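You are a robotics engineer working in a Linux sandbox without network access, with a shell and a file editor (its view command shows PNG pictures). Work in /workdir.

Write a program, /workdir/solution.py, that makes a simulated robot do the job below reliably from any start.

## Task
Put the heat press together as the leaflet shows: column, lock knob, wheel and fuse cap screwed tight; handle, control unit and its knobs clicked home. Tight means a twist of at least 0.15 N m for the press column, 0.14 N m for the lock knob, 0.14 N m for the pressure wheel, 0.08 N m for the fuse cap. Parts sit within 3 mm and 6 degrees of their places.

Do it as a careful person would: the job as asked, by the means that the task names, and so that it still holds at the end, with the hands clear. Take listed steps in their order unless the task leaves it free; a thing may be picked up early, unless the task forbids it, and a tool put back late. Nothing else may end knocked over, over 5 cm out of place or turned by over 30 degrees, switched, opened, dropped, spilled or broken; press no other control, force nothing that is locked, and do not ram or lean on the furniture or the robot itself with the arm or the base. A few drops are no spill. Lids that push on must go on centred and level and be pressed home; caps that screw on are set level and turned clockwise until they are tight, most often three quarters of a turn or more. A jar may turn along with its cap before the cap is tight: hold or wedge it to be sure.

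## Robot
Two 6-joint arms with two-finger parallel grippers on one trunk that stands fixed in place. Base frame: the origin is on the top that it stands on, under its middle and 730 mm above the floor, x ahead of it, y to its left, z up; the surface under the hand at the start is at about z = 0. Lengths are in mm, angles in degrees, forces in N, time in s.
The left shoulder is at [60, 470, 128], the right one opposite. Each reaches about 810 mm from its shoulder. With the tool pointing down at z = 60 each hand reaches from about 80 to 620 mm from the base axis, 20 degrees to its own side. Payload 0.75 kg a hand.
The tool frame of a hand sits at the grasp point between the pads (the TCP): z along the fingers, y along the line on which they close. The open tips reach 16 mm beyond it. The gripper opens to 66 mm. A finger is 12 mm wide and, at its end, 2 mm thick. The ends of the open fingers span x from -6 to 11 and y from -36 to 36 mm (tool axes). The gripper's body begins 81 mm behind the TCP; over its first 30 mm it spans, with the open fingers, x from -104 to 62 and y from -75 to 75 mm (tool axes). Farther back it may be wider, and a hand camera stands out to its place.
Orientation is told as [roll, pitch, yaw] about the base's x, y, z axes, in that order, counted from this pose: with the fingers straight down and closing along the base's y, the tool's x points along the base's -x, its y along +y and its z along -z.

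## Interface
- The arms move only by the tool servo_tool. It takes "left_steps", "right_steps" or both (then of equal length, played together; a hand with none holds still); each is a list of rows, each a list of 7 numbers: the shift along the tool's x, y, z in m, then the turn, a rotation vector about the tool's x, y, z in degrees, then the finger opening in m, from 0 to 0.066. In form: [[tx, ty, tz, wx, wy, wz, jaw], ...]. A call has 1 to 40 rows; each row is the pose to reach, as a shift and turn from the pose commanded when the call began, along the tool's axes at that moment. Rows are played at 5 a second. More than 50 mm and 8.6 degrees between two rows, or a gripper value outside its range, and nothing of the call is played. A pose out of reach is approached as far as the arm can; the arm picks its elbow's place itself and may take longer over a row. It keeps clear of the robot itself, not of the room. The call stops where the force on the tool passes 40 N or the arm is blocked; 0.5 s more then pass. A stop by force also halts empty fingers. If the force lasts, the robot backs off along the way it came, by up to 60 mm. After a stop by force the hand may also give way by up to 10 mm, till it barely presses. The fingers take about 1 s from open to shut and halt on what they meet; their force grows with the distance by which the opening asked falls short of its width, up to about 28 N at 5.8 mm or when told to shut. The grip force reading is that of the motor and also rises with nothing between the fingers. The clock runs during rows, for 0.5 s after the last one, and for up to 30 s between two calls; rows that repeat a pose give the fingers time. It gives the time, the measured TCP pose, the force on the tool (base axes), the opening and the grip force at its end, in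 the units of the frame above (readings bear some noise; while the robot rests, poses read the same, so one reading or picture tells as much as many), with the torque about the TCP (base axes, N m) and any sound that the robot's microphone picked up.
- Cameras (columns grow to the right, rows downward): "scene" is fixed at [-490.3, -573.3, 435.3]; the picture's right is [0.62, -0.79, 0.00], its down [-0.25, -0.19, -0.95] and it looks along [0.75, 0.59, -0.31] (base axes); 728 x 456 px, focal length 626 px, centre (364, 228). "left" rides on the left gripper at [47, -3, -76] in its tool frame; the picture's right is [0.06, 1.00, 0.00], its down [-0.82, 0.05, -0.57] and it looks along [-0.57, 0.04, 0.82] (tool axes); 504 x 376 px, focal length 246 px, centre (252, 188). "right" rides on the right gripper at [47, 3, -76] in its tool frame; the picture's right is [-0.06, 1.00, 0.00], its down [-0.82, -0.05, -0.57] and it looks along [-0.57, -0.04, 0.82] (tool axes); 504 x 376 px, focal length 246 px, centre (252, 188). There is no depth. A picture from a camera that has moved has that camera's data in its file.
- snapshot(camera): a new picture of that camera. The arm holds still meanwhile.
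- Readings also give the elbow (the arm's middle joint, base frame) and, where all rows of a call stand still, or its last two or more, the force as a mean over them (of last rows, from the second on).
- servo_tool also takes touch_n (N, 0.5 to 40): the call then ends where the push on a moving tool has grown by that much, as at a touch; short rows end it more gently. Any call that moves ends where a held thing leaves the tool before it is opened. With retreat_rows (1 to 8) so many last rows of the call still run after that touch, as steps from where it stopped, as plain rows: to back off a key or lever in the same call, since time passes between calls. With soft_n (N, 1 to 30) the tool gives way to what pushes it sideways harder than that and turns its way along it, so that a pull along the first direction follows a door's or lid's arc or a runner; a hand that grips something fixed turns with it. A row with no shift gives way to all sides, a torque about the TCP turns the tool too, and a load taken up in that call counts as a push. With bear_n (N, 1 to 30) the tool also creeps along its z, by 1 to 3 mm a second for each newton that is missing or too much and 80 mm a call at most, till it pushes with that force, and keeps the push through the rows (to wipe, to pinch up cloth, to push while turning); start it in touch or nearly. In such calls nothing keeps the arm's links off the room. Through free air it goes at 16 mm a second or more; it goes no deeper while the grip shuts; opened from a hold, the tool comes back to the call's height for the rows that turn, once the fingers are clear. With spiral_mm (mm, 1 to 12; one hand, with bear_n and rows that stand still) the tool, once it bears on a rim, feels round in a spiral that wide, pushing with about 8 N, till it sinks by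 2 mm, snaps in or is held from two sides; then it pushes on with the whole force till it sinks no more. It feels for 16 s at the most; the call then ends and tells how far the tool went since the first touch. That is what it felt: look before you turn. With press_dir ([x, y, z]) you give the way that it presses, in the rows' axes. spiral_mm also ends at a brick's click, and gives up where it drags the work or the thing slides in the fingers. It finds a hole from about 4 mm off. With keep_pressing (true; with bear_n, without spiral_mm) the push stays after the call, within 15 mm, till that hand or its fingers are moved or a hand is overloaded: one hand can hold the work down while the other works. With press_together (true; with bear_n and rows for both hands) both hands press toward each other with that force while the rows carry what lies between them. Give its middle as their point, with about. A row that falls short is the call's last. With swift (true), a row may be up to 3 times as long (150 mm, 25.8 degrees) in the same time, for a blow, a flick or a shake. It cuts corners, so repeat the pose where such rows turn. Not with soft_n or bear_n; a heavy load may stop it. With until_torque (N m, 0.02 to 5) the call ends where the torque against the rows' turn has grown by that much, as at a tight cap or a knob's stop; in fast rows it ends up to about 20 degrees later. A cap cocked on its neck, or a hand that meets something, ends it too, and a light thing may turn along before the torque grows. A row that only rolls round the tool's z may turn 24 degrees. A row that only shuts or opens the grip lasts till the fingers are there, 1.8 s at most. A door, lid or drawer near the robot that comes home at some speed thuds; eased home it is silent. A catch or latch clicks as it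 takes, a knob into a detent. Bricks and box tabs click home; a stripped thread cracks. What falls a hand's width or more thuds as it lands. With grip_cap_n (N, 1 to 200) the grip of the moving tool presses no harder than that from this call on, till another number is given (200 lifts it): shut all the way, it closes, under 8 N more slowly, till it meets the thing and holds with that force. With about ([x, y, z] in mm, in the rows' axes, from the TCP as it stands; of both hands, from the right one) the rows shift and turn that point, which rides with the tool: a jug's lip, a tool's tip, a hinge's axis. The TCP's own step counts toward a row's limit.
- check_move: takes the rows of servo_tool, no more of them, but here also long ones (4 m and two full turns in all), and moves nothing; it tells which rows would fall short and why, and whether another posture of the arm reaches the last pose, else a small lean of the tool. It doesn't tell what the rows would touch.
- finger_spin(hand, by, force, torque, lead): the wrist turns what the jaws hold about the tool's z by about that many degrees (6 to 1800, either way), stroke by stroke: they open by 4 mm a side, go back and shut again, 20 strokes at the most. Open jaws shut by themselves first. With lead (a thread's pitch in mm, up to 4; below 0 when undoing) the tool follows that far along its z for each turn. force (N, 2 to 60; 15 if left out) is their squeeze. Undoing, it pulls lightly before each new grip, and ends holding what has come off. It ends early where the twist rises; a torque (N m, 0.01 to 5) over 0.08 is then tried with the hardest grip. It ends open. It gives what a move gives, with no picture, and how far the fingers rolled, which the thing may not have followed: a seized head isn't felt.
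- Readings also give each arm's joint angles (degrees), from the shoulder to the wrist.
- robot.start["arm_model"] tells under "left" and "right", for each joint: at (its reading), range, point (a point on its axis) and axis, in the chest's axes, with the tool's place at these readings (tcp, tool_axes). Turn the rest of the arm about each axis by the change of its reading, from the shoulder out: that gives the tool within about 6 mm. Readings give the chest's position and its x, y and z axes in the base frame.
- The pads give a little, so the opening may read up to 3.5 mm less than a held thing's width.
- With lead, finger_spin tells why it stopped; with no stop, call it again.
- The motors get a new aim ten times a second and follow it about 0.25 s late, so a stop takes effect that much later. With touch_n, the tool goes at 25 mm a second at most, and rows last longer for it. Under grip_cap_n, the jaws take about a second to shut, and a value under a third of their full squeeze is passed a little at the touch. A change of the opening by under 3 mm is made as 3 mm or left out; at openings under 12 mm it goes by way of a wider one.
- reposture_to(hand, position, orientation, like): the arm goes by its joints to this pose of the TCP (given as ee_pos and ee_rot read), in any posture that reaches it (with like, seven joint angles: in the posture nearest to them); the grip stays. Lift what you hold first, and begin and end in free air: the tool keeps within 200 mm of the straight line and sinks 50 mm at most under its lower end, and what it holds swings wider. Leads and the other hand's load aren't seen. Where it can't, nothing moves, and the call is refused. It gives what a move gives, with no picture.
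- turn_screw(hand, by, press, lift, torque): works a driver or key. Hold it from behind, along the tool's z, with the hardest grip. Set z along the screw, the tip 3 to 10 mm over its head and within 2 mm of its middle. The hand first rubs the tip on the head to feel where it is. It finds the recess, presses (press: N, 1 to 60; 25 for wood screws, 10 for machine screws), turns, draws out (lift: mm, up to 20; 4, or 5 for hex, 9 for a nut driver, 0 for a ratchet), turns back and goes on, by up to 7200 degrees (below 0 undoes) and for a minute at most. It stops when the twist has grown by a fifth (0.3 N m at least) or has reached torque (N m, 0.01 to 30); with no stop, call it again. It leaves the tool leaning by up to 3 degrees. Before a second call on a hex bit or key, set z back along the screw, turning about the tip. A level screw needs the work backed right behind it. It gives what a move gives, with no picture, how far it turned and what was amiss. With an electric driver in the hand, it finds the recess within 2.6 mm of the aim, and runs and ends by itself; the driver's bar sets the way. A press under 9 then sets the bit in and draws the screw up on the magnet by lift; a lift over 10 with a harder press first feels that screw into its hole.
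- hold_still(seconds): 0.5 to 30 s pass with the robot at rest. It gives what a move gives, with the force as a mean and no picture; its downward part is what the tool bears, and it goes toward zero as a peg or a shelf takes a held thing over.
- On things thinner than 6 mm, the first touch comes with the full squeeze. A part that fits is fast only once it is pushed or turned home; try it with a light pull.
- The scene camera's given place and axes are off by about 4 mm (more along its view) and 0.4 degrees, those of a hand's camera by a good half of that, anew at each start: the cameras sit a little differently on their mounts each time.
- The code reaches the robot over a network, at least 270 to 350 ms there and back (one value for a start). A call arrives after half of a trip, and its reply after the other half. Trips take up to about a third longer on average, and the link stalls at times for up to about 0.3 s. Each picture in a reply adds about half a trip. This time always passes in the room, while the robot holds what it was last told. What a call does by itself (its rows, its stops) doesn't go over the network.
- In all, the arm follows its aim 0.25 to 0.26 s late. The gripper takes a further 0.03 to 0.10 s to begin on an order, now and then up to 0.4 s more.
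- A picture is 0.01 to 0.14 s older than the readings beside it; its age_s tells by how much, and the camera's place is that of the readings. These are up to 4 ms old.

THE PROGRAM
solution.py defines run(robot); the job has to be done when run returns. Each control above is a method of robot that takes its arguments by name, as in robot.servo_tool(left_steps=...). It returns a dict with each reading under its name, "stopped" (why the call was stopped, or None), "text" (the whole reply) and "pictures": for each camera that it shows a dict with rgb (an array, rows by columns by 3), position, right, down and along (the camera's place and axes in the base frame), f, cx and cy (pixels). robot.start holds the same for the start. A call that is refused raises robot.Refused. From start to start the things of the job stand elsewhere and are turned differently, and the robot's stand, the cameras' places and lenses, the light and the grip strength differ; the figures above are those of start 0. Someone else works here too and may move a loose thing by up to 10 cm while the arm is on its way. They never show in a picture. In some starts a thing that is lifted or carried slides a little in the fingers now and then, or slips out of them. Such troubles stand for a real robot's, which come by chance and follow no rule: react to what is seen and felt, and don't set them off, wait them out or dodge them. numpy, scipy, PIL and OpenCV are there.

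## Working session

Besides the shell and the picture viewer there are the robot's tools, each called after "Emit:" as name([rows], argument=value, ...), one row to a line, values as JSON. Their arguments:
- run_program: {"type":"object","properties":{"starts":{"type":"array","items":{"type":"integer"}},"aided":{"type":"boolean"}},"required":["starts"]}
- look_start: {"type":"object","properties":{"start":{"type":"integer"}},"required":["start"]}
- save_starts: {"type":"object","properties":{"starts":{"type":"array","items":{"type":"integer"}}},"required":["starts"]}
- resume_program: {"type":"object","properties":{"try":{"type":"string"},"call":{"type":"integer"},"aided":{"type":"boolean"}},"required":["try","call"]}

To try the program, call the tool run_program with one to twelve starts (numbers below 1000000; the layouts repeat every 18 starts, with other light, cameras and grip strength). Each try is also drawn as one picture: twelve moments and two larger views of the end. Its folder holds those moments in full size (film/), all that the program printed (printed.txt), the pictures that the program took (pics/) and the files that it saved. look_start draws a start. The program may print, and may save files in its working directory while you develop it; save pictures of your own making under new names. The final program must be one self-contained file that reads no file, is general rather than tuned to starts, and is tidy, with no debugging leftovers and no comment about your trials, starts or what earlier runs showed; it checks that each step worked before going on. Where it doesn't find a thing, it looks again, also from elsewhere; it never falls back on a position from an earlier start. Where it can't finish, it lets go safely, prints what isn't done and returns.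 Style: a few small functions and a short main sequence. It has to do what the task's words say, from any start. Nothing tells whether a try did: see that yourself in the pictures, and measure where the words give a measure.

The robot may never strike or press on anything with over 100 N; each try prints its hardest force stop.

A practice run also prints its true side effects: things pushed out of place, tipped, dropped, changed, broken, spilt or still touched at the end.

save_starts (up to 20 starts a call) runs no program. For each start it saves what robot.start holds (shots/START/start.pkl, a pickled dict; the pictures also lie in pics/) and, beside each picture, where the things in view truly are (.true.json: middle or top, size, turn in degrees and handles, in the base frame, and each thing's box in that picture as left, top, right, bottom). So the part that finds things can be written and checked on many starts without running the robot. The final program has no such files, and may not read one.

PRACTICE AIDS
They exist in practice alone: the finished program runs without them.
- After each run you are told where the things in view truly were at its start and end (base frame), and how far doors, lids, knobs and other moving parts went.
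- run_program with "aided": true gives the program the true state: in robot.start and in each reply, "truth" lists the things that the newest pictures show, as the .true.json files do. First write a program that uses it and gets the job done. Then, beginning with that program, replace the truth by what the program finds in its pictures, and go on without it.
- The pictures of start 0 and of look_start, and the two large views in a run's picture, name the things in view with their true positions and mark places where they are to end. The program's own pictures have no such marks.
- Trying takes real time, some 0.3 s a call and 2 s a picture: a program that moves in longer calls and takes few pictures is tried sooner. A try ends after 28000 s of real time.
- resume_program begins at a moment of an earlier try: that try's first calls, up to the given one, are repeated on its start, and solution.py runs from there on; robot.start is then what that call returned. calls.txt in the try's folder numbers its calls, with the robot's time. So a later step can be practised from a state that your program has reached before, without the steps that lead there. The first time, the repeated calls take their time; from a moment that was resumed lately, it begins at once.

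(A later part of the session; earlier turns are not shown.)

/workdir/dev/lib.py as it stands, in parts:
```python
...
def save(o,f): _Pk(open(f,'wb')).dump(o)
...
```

View /workdir/runs/062_start141/film.png

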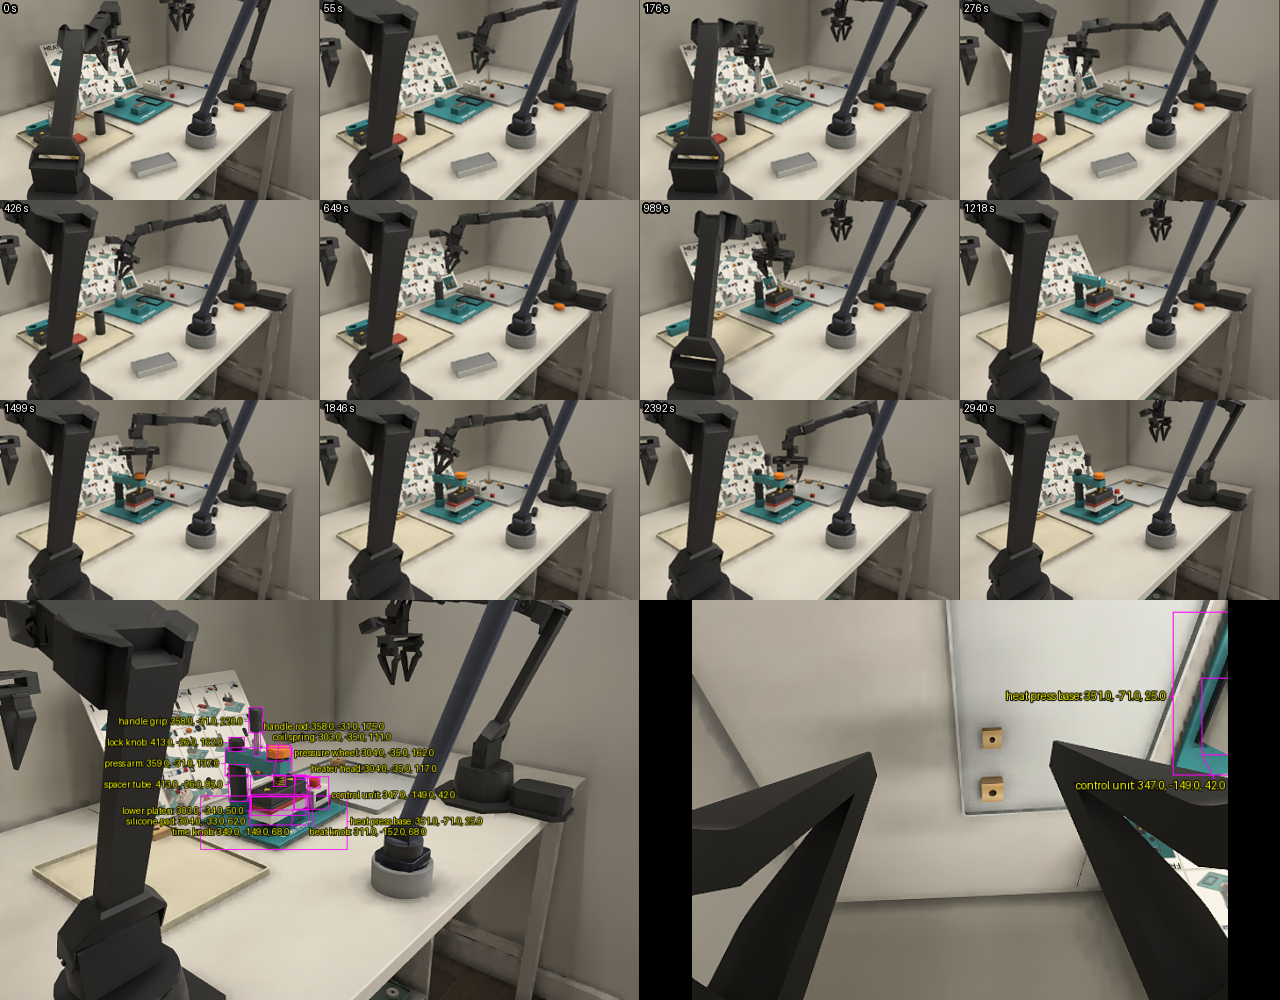

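```bash
cd /workdir; ls runs/062_start141; ls runs/062_start141/pics | tail -12; tail -70 runs/062_start141/calls.txt | cut -c1-220; for s in 132 133 134 135 136 137 138 139 140 141; do echo "== $s: $(grep -ciE 'left the|leaves|slip|thud|crack' runs/062_start$s/calls.txt)"; grep -iE 'left the|leaves|slip|thud|crack' runs/062_start$s/calls.txt | cut -c1-220 | head; done
```

```text
calls.txt
film
film.png
pics
printed.txt
solution.py
794_right.json
794_right.png
802_right.json
802_right.png
805_right.json
805_right.png
807_right.json
807_right.png
820_right.json
820_right.png
823_left.json
823_left.png
1385 2777.3 s servo_tool
1386 2777.6 s snapshot
1387 2782.2 s servo_tool
1388 2782.5 s snapshot
1389 2792.3 s servo_tool
1390 2794.5 s servo_tool
1391 2795.6 s reposture_to
1392 2798.2 s servo_tool
1393 2800.1 s servo_tool
1394 2802.5 s servo_tool
1395 2804.3 s servo_tool
1396 2806.8 s servo_tool
1397 2809.2 s servo_tool
1398 2811.7 s servo_tool
1399 2814.1 s servo_tool
1400 2816.6 s servo_tool
1401 2819.0 s servo_tool
1402 2821.4 s servo_tool
1403 2823.5 s servo_tool
1404 2825.3 s servo_tool
1405 2834.2 s servo_tool
1406 2836.6 s servo_tool
1407 2838.5 s servo_tool
1408 2840.9 s servo_tool
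1409 2843.3 s servo_tool
1410 2845.8 s servo_tool
1411 2848.2 s servo_tool
1412 2850.7 s servo_tool
1413 2853.1 s servo_tool
1414 2855.6 s servo_tool
1415 2857.6 s servo_tool
1416 2859.4 s servo_tool
1417 2868.3 s servo_tool
1418 2870.7 s servo_tool
1419 2872.6 s servo_tool
1420 2875.0 s servo_tool
1421 2877.5 s servo_tool
1422 2878.9 s servo_tool
1423 2880.3 s servo_tool
1424 2882.2 s servo_tool
1425 2884.2 s servo_tool
1426 2889.7 s servo_tool
1427 2890.0 s snapshot
1428 2891.2 s reposture_to
1429 2893.7 s servo_tool
1430 2895.5 s servo_tool
1431 2897.4 s servo_tool
1432 2899.2 s servo_tool
1433 2901.0 s servo_tool
1434 2902.9 s servo_tool
1435 2904.7 s servo_tool
1436 2906.7 s servo_tool
1437 2908.5 s servo_tool
1438 2910.3 s servo_tool
1439 2912.2 s servo_tool
1440 2914.0 s servo_tool
1441 2915.7 s servo_tool
1442 2916.7 s reposture_to
1443 2918.4 s servo_tool
1444 2920.6 s servo_tool
1445 2923.1 s servo_tool
1446 2923.4 s snapshot
1447 2926.6 s servo_tool
1448 2926.9 s snapshot
1449 2929.9 s servo_tool
1450 2930.2 s snapshot
1451 2932.9 s servo_tool
1452 2933.2 s snapshot
1453 2935.4 s servo_tool
1454 2939.7 s servo_tool
== 132: 0
== 133: 0
== 134: 0
== 135: 0
== 136: 0
== 137: 0
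== 138: 0
== 139: 0
== 140: 0
== 141: 0
```

```bash
cd /workdir; python - <<'E'
from PIL import Image, ImageDraw
import glob,os
fs=sorted(glob.glob('runs/062_start141/pics/*.png'))[-12:]
W=Image.new('RGB',(504*4,376*3))
for i,f in enumerate(fs):
    im=Image.open(f).convert('RGB').resize((504,376)); ImageDraw.Draw(im).text((5,5),os.path.basename(f),fill='yellow')
    W.paste(im,(504*(i%4),376*(i//4)))
W.save('/tmp/last141.png')
E
grep -n "print(" solution.py; sed -n '/^def run/,$p' solution.py; for s in 132 133 134 135 136 137 138 139 140 141; do echo $s $(grep -c finger_spin runs/062_start$s/calls.txt) $(grep -c snapshot runs/062_start$s/calls.txt); done
```

```text
1925:        print(f"Gave up: {trouble}. Not fitted: {', '.join(part.name for part in to_do) or 'nothing'}.")
def run(robot):
    scene, to_do = Scene(robot), list(LEAFLET_ORDER)
    try:
        persist(scene, find_all)
        for part in LEAFLET_ORDER:
            persist(scene, install, part)
            to_do.remove(part)
            if part in (LOCK, CAP):
                persist(scene, square_head)
    except Trouble as trouble:
        print(f"Gave up: {trouble}. Not fitted: {', '.join(part.name for part in to_do) or 'nothing'}.")
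    with suppress(Trouble):
        persist(scene, back_off)
132 0 187
133 0 186
134 0 191
135 0 194
136 0 203
137 0 192
138 0 204
139 0 215
140 0 196
141 0 200
```

View /tmp/last141.png

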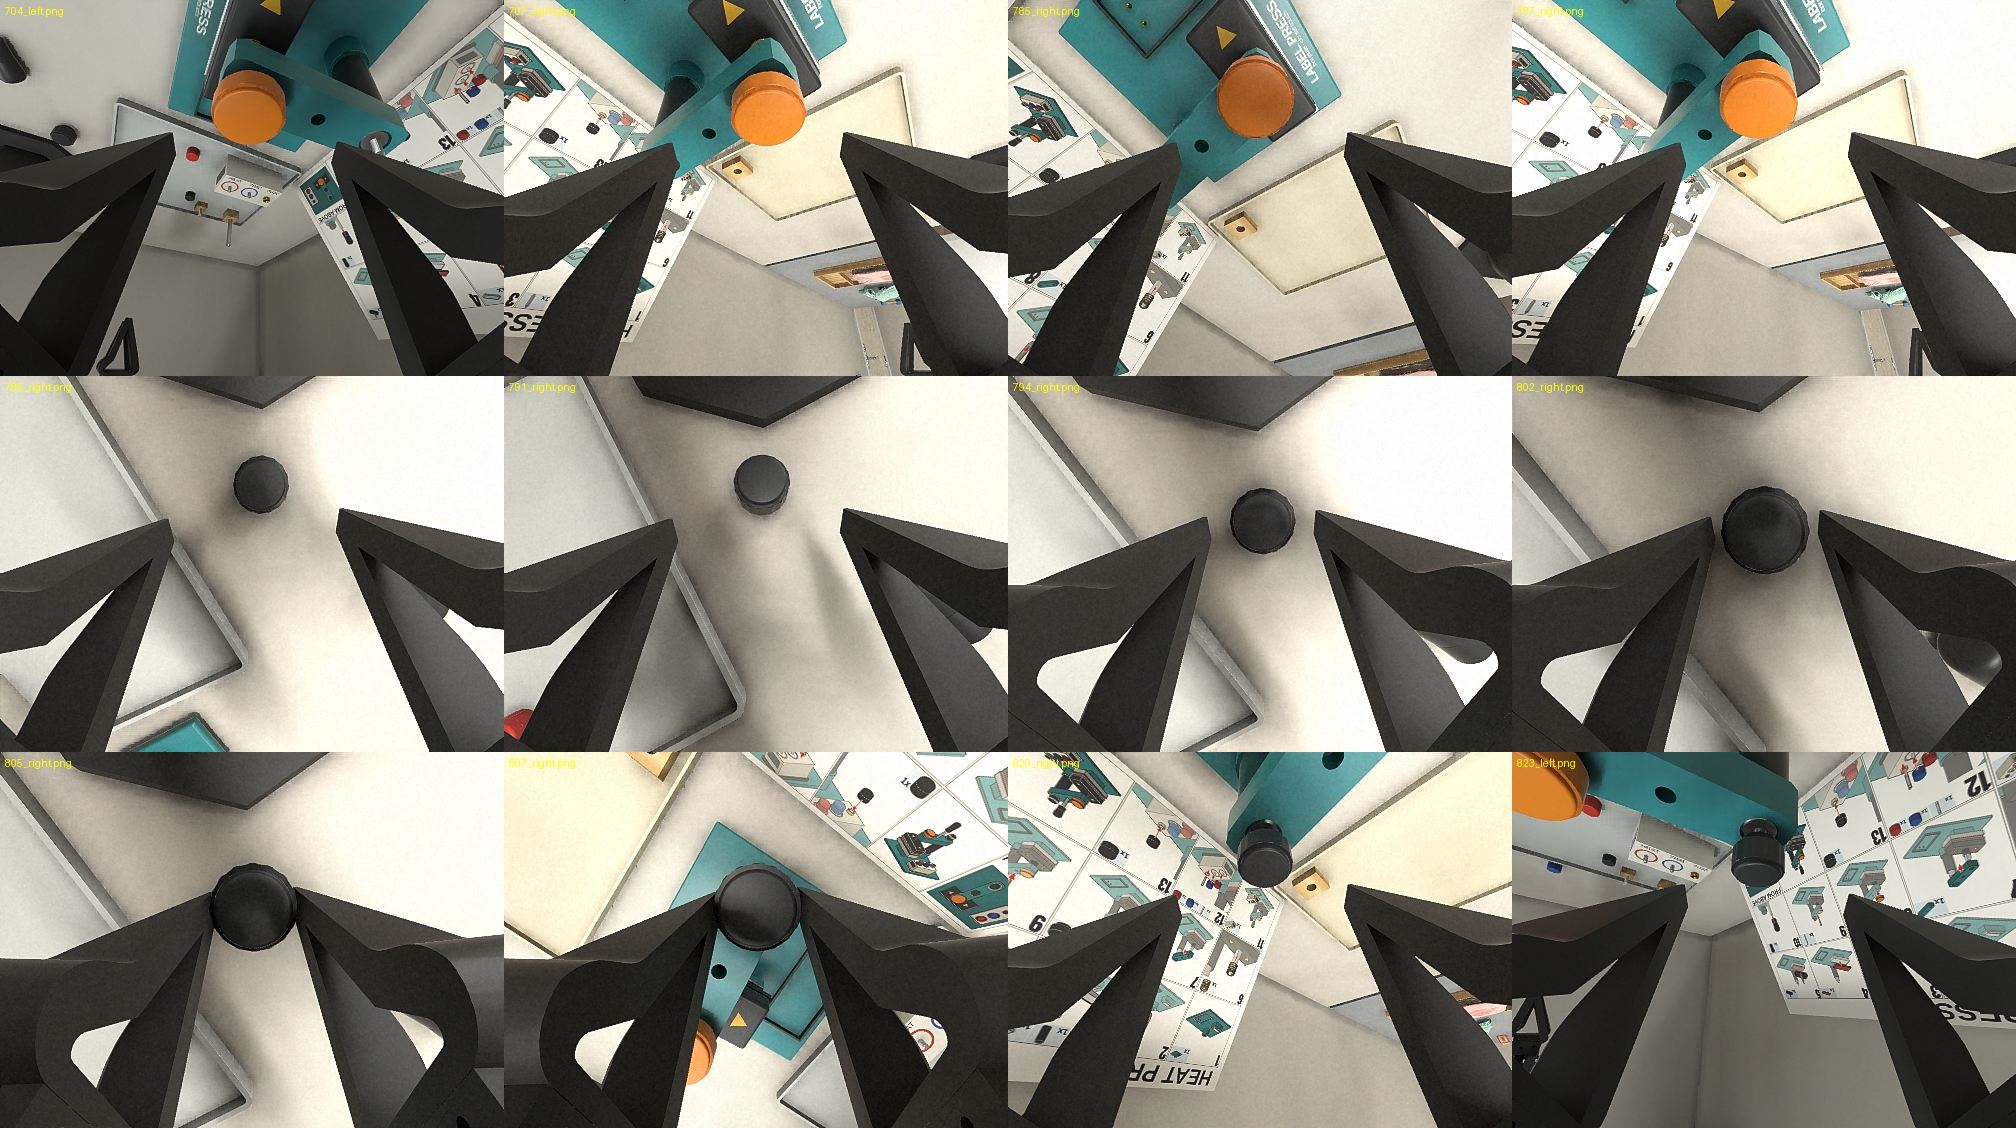

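View /workdir/runs/062_start136/film.png

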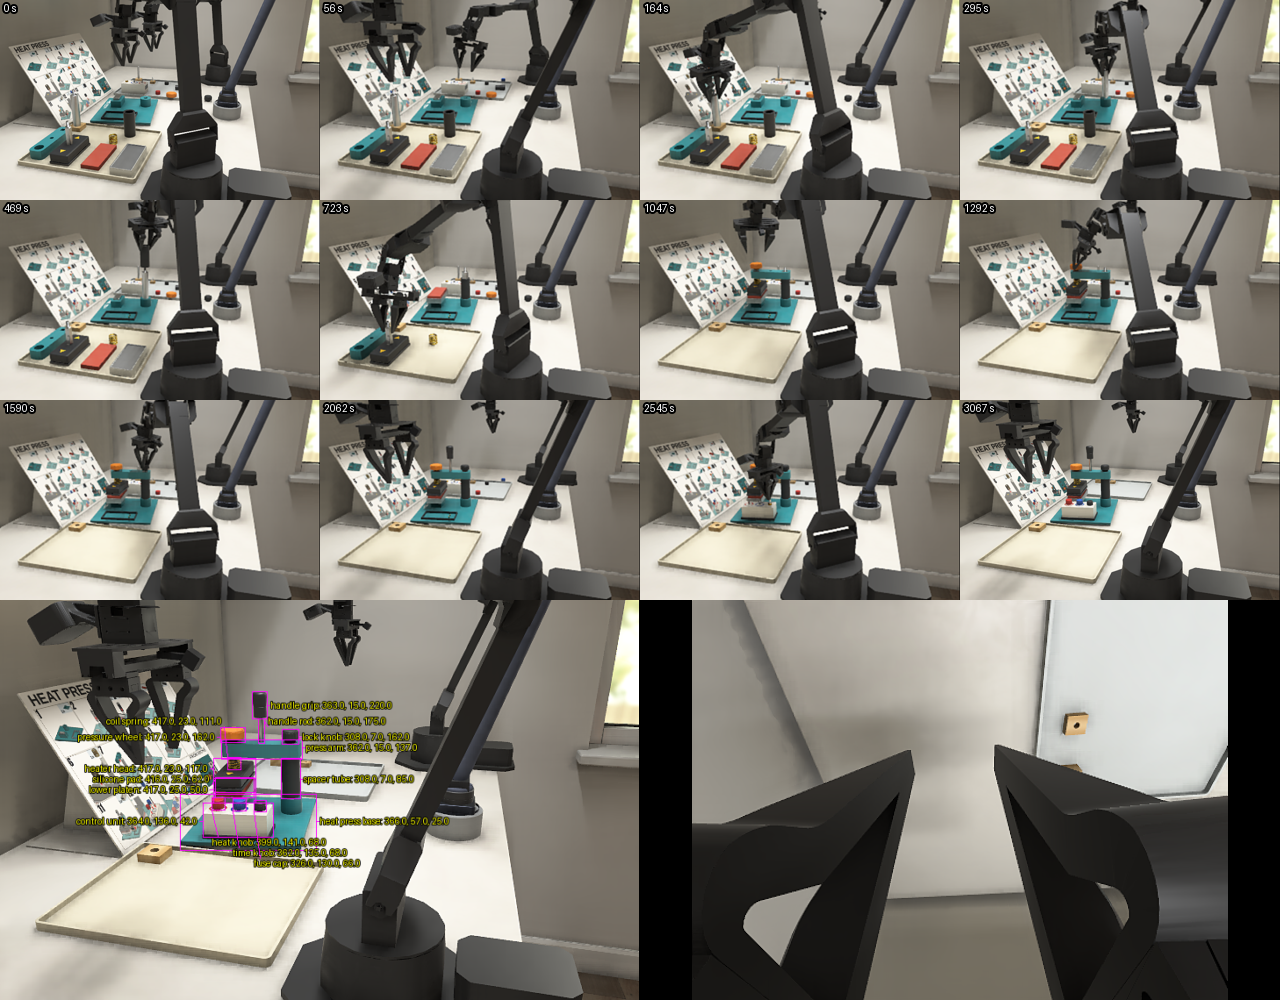

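```bash
cd /workdir; python - <<'E'
from PIL import Image, ImageDraw
import glob,os
fs=sorted(glob.glob('runs/062_start141/pics/*.png'),key=lambda f:int(os.path.basename(f).split('_')[0]))[-12:]
W=Image.new('RGB',(504*4,376*3))
for i,f in enumerate(fs):
    im=Image.open(f).convert('RGB').resize((504,376)); ImageDraw.Draw(im).text((5,5),os.path.basename(f),fill='yellow')
    W.paste(im,(504*(i%4),376*(i//4)))
W.save('/tmp/last141.png')
E
grep -n "^def \|^class " solution.py | sed -n '95,200p'
```

```text
1622:def best_views(views, part, frame):
1631:def propped_guesses(scene, part, views, options):
1640:def landings(scene, part):
1652:def fallen_guesses(scene, part, views):
1662:def locate(scene, part, views, least=.45):
1690:def locate_anew(scene, parts, views):
1697:def look_from(scene, hand, tool):
1703:def survey(scene, swivel=0):
1714:def close_views(scene, part, axis=None):
1721:def inspect(scene, part, *others):
1733:def calibration_views(scene, hand, target):
1745:def calibrate(scene, views):
1761:def find_all(scene):
1777:def support(scene, view, part, frame):
1788:def tell_ends(scene, part, known, views):
1803:def leads(scene, part):
1815:def find(scene, part):
1832:def bring(scene, part):
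1853:def check_seated(scene, part, height):
1867:def install(scene, part):
1879:def back_off(scene):
1899:def persist(scene, step, *arguments):
1915:def run(robot):
```

View /tmp/last141.png

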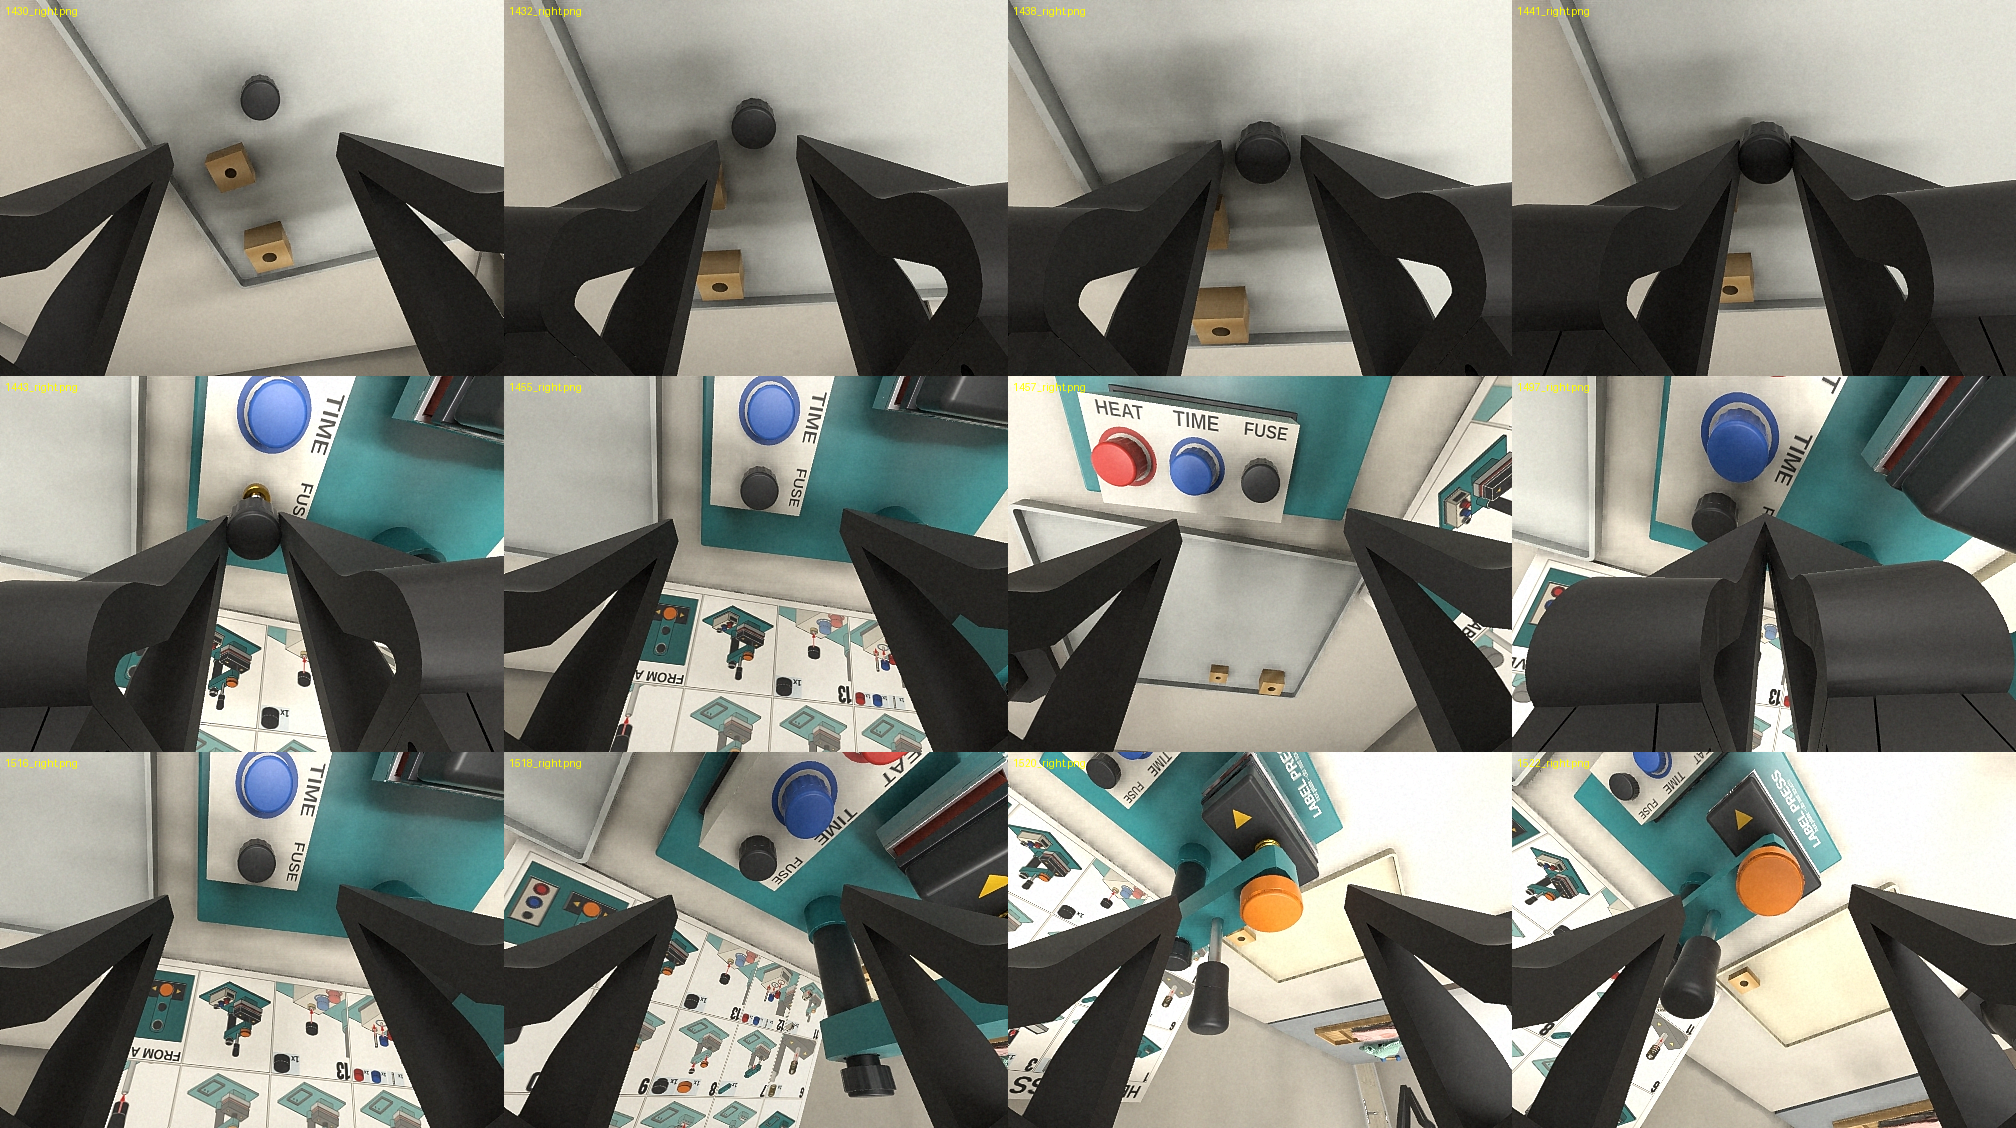

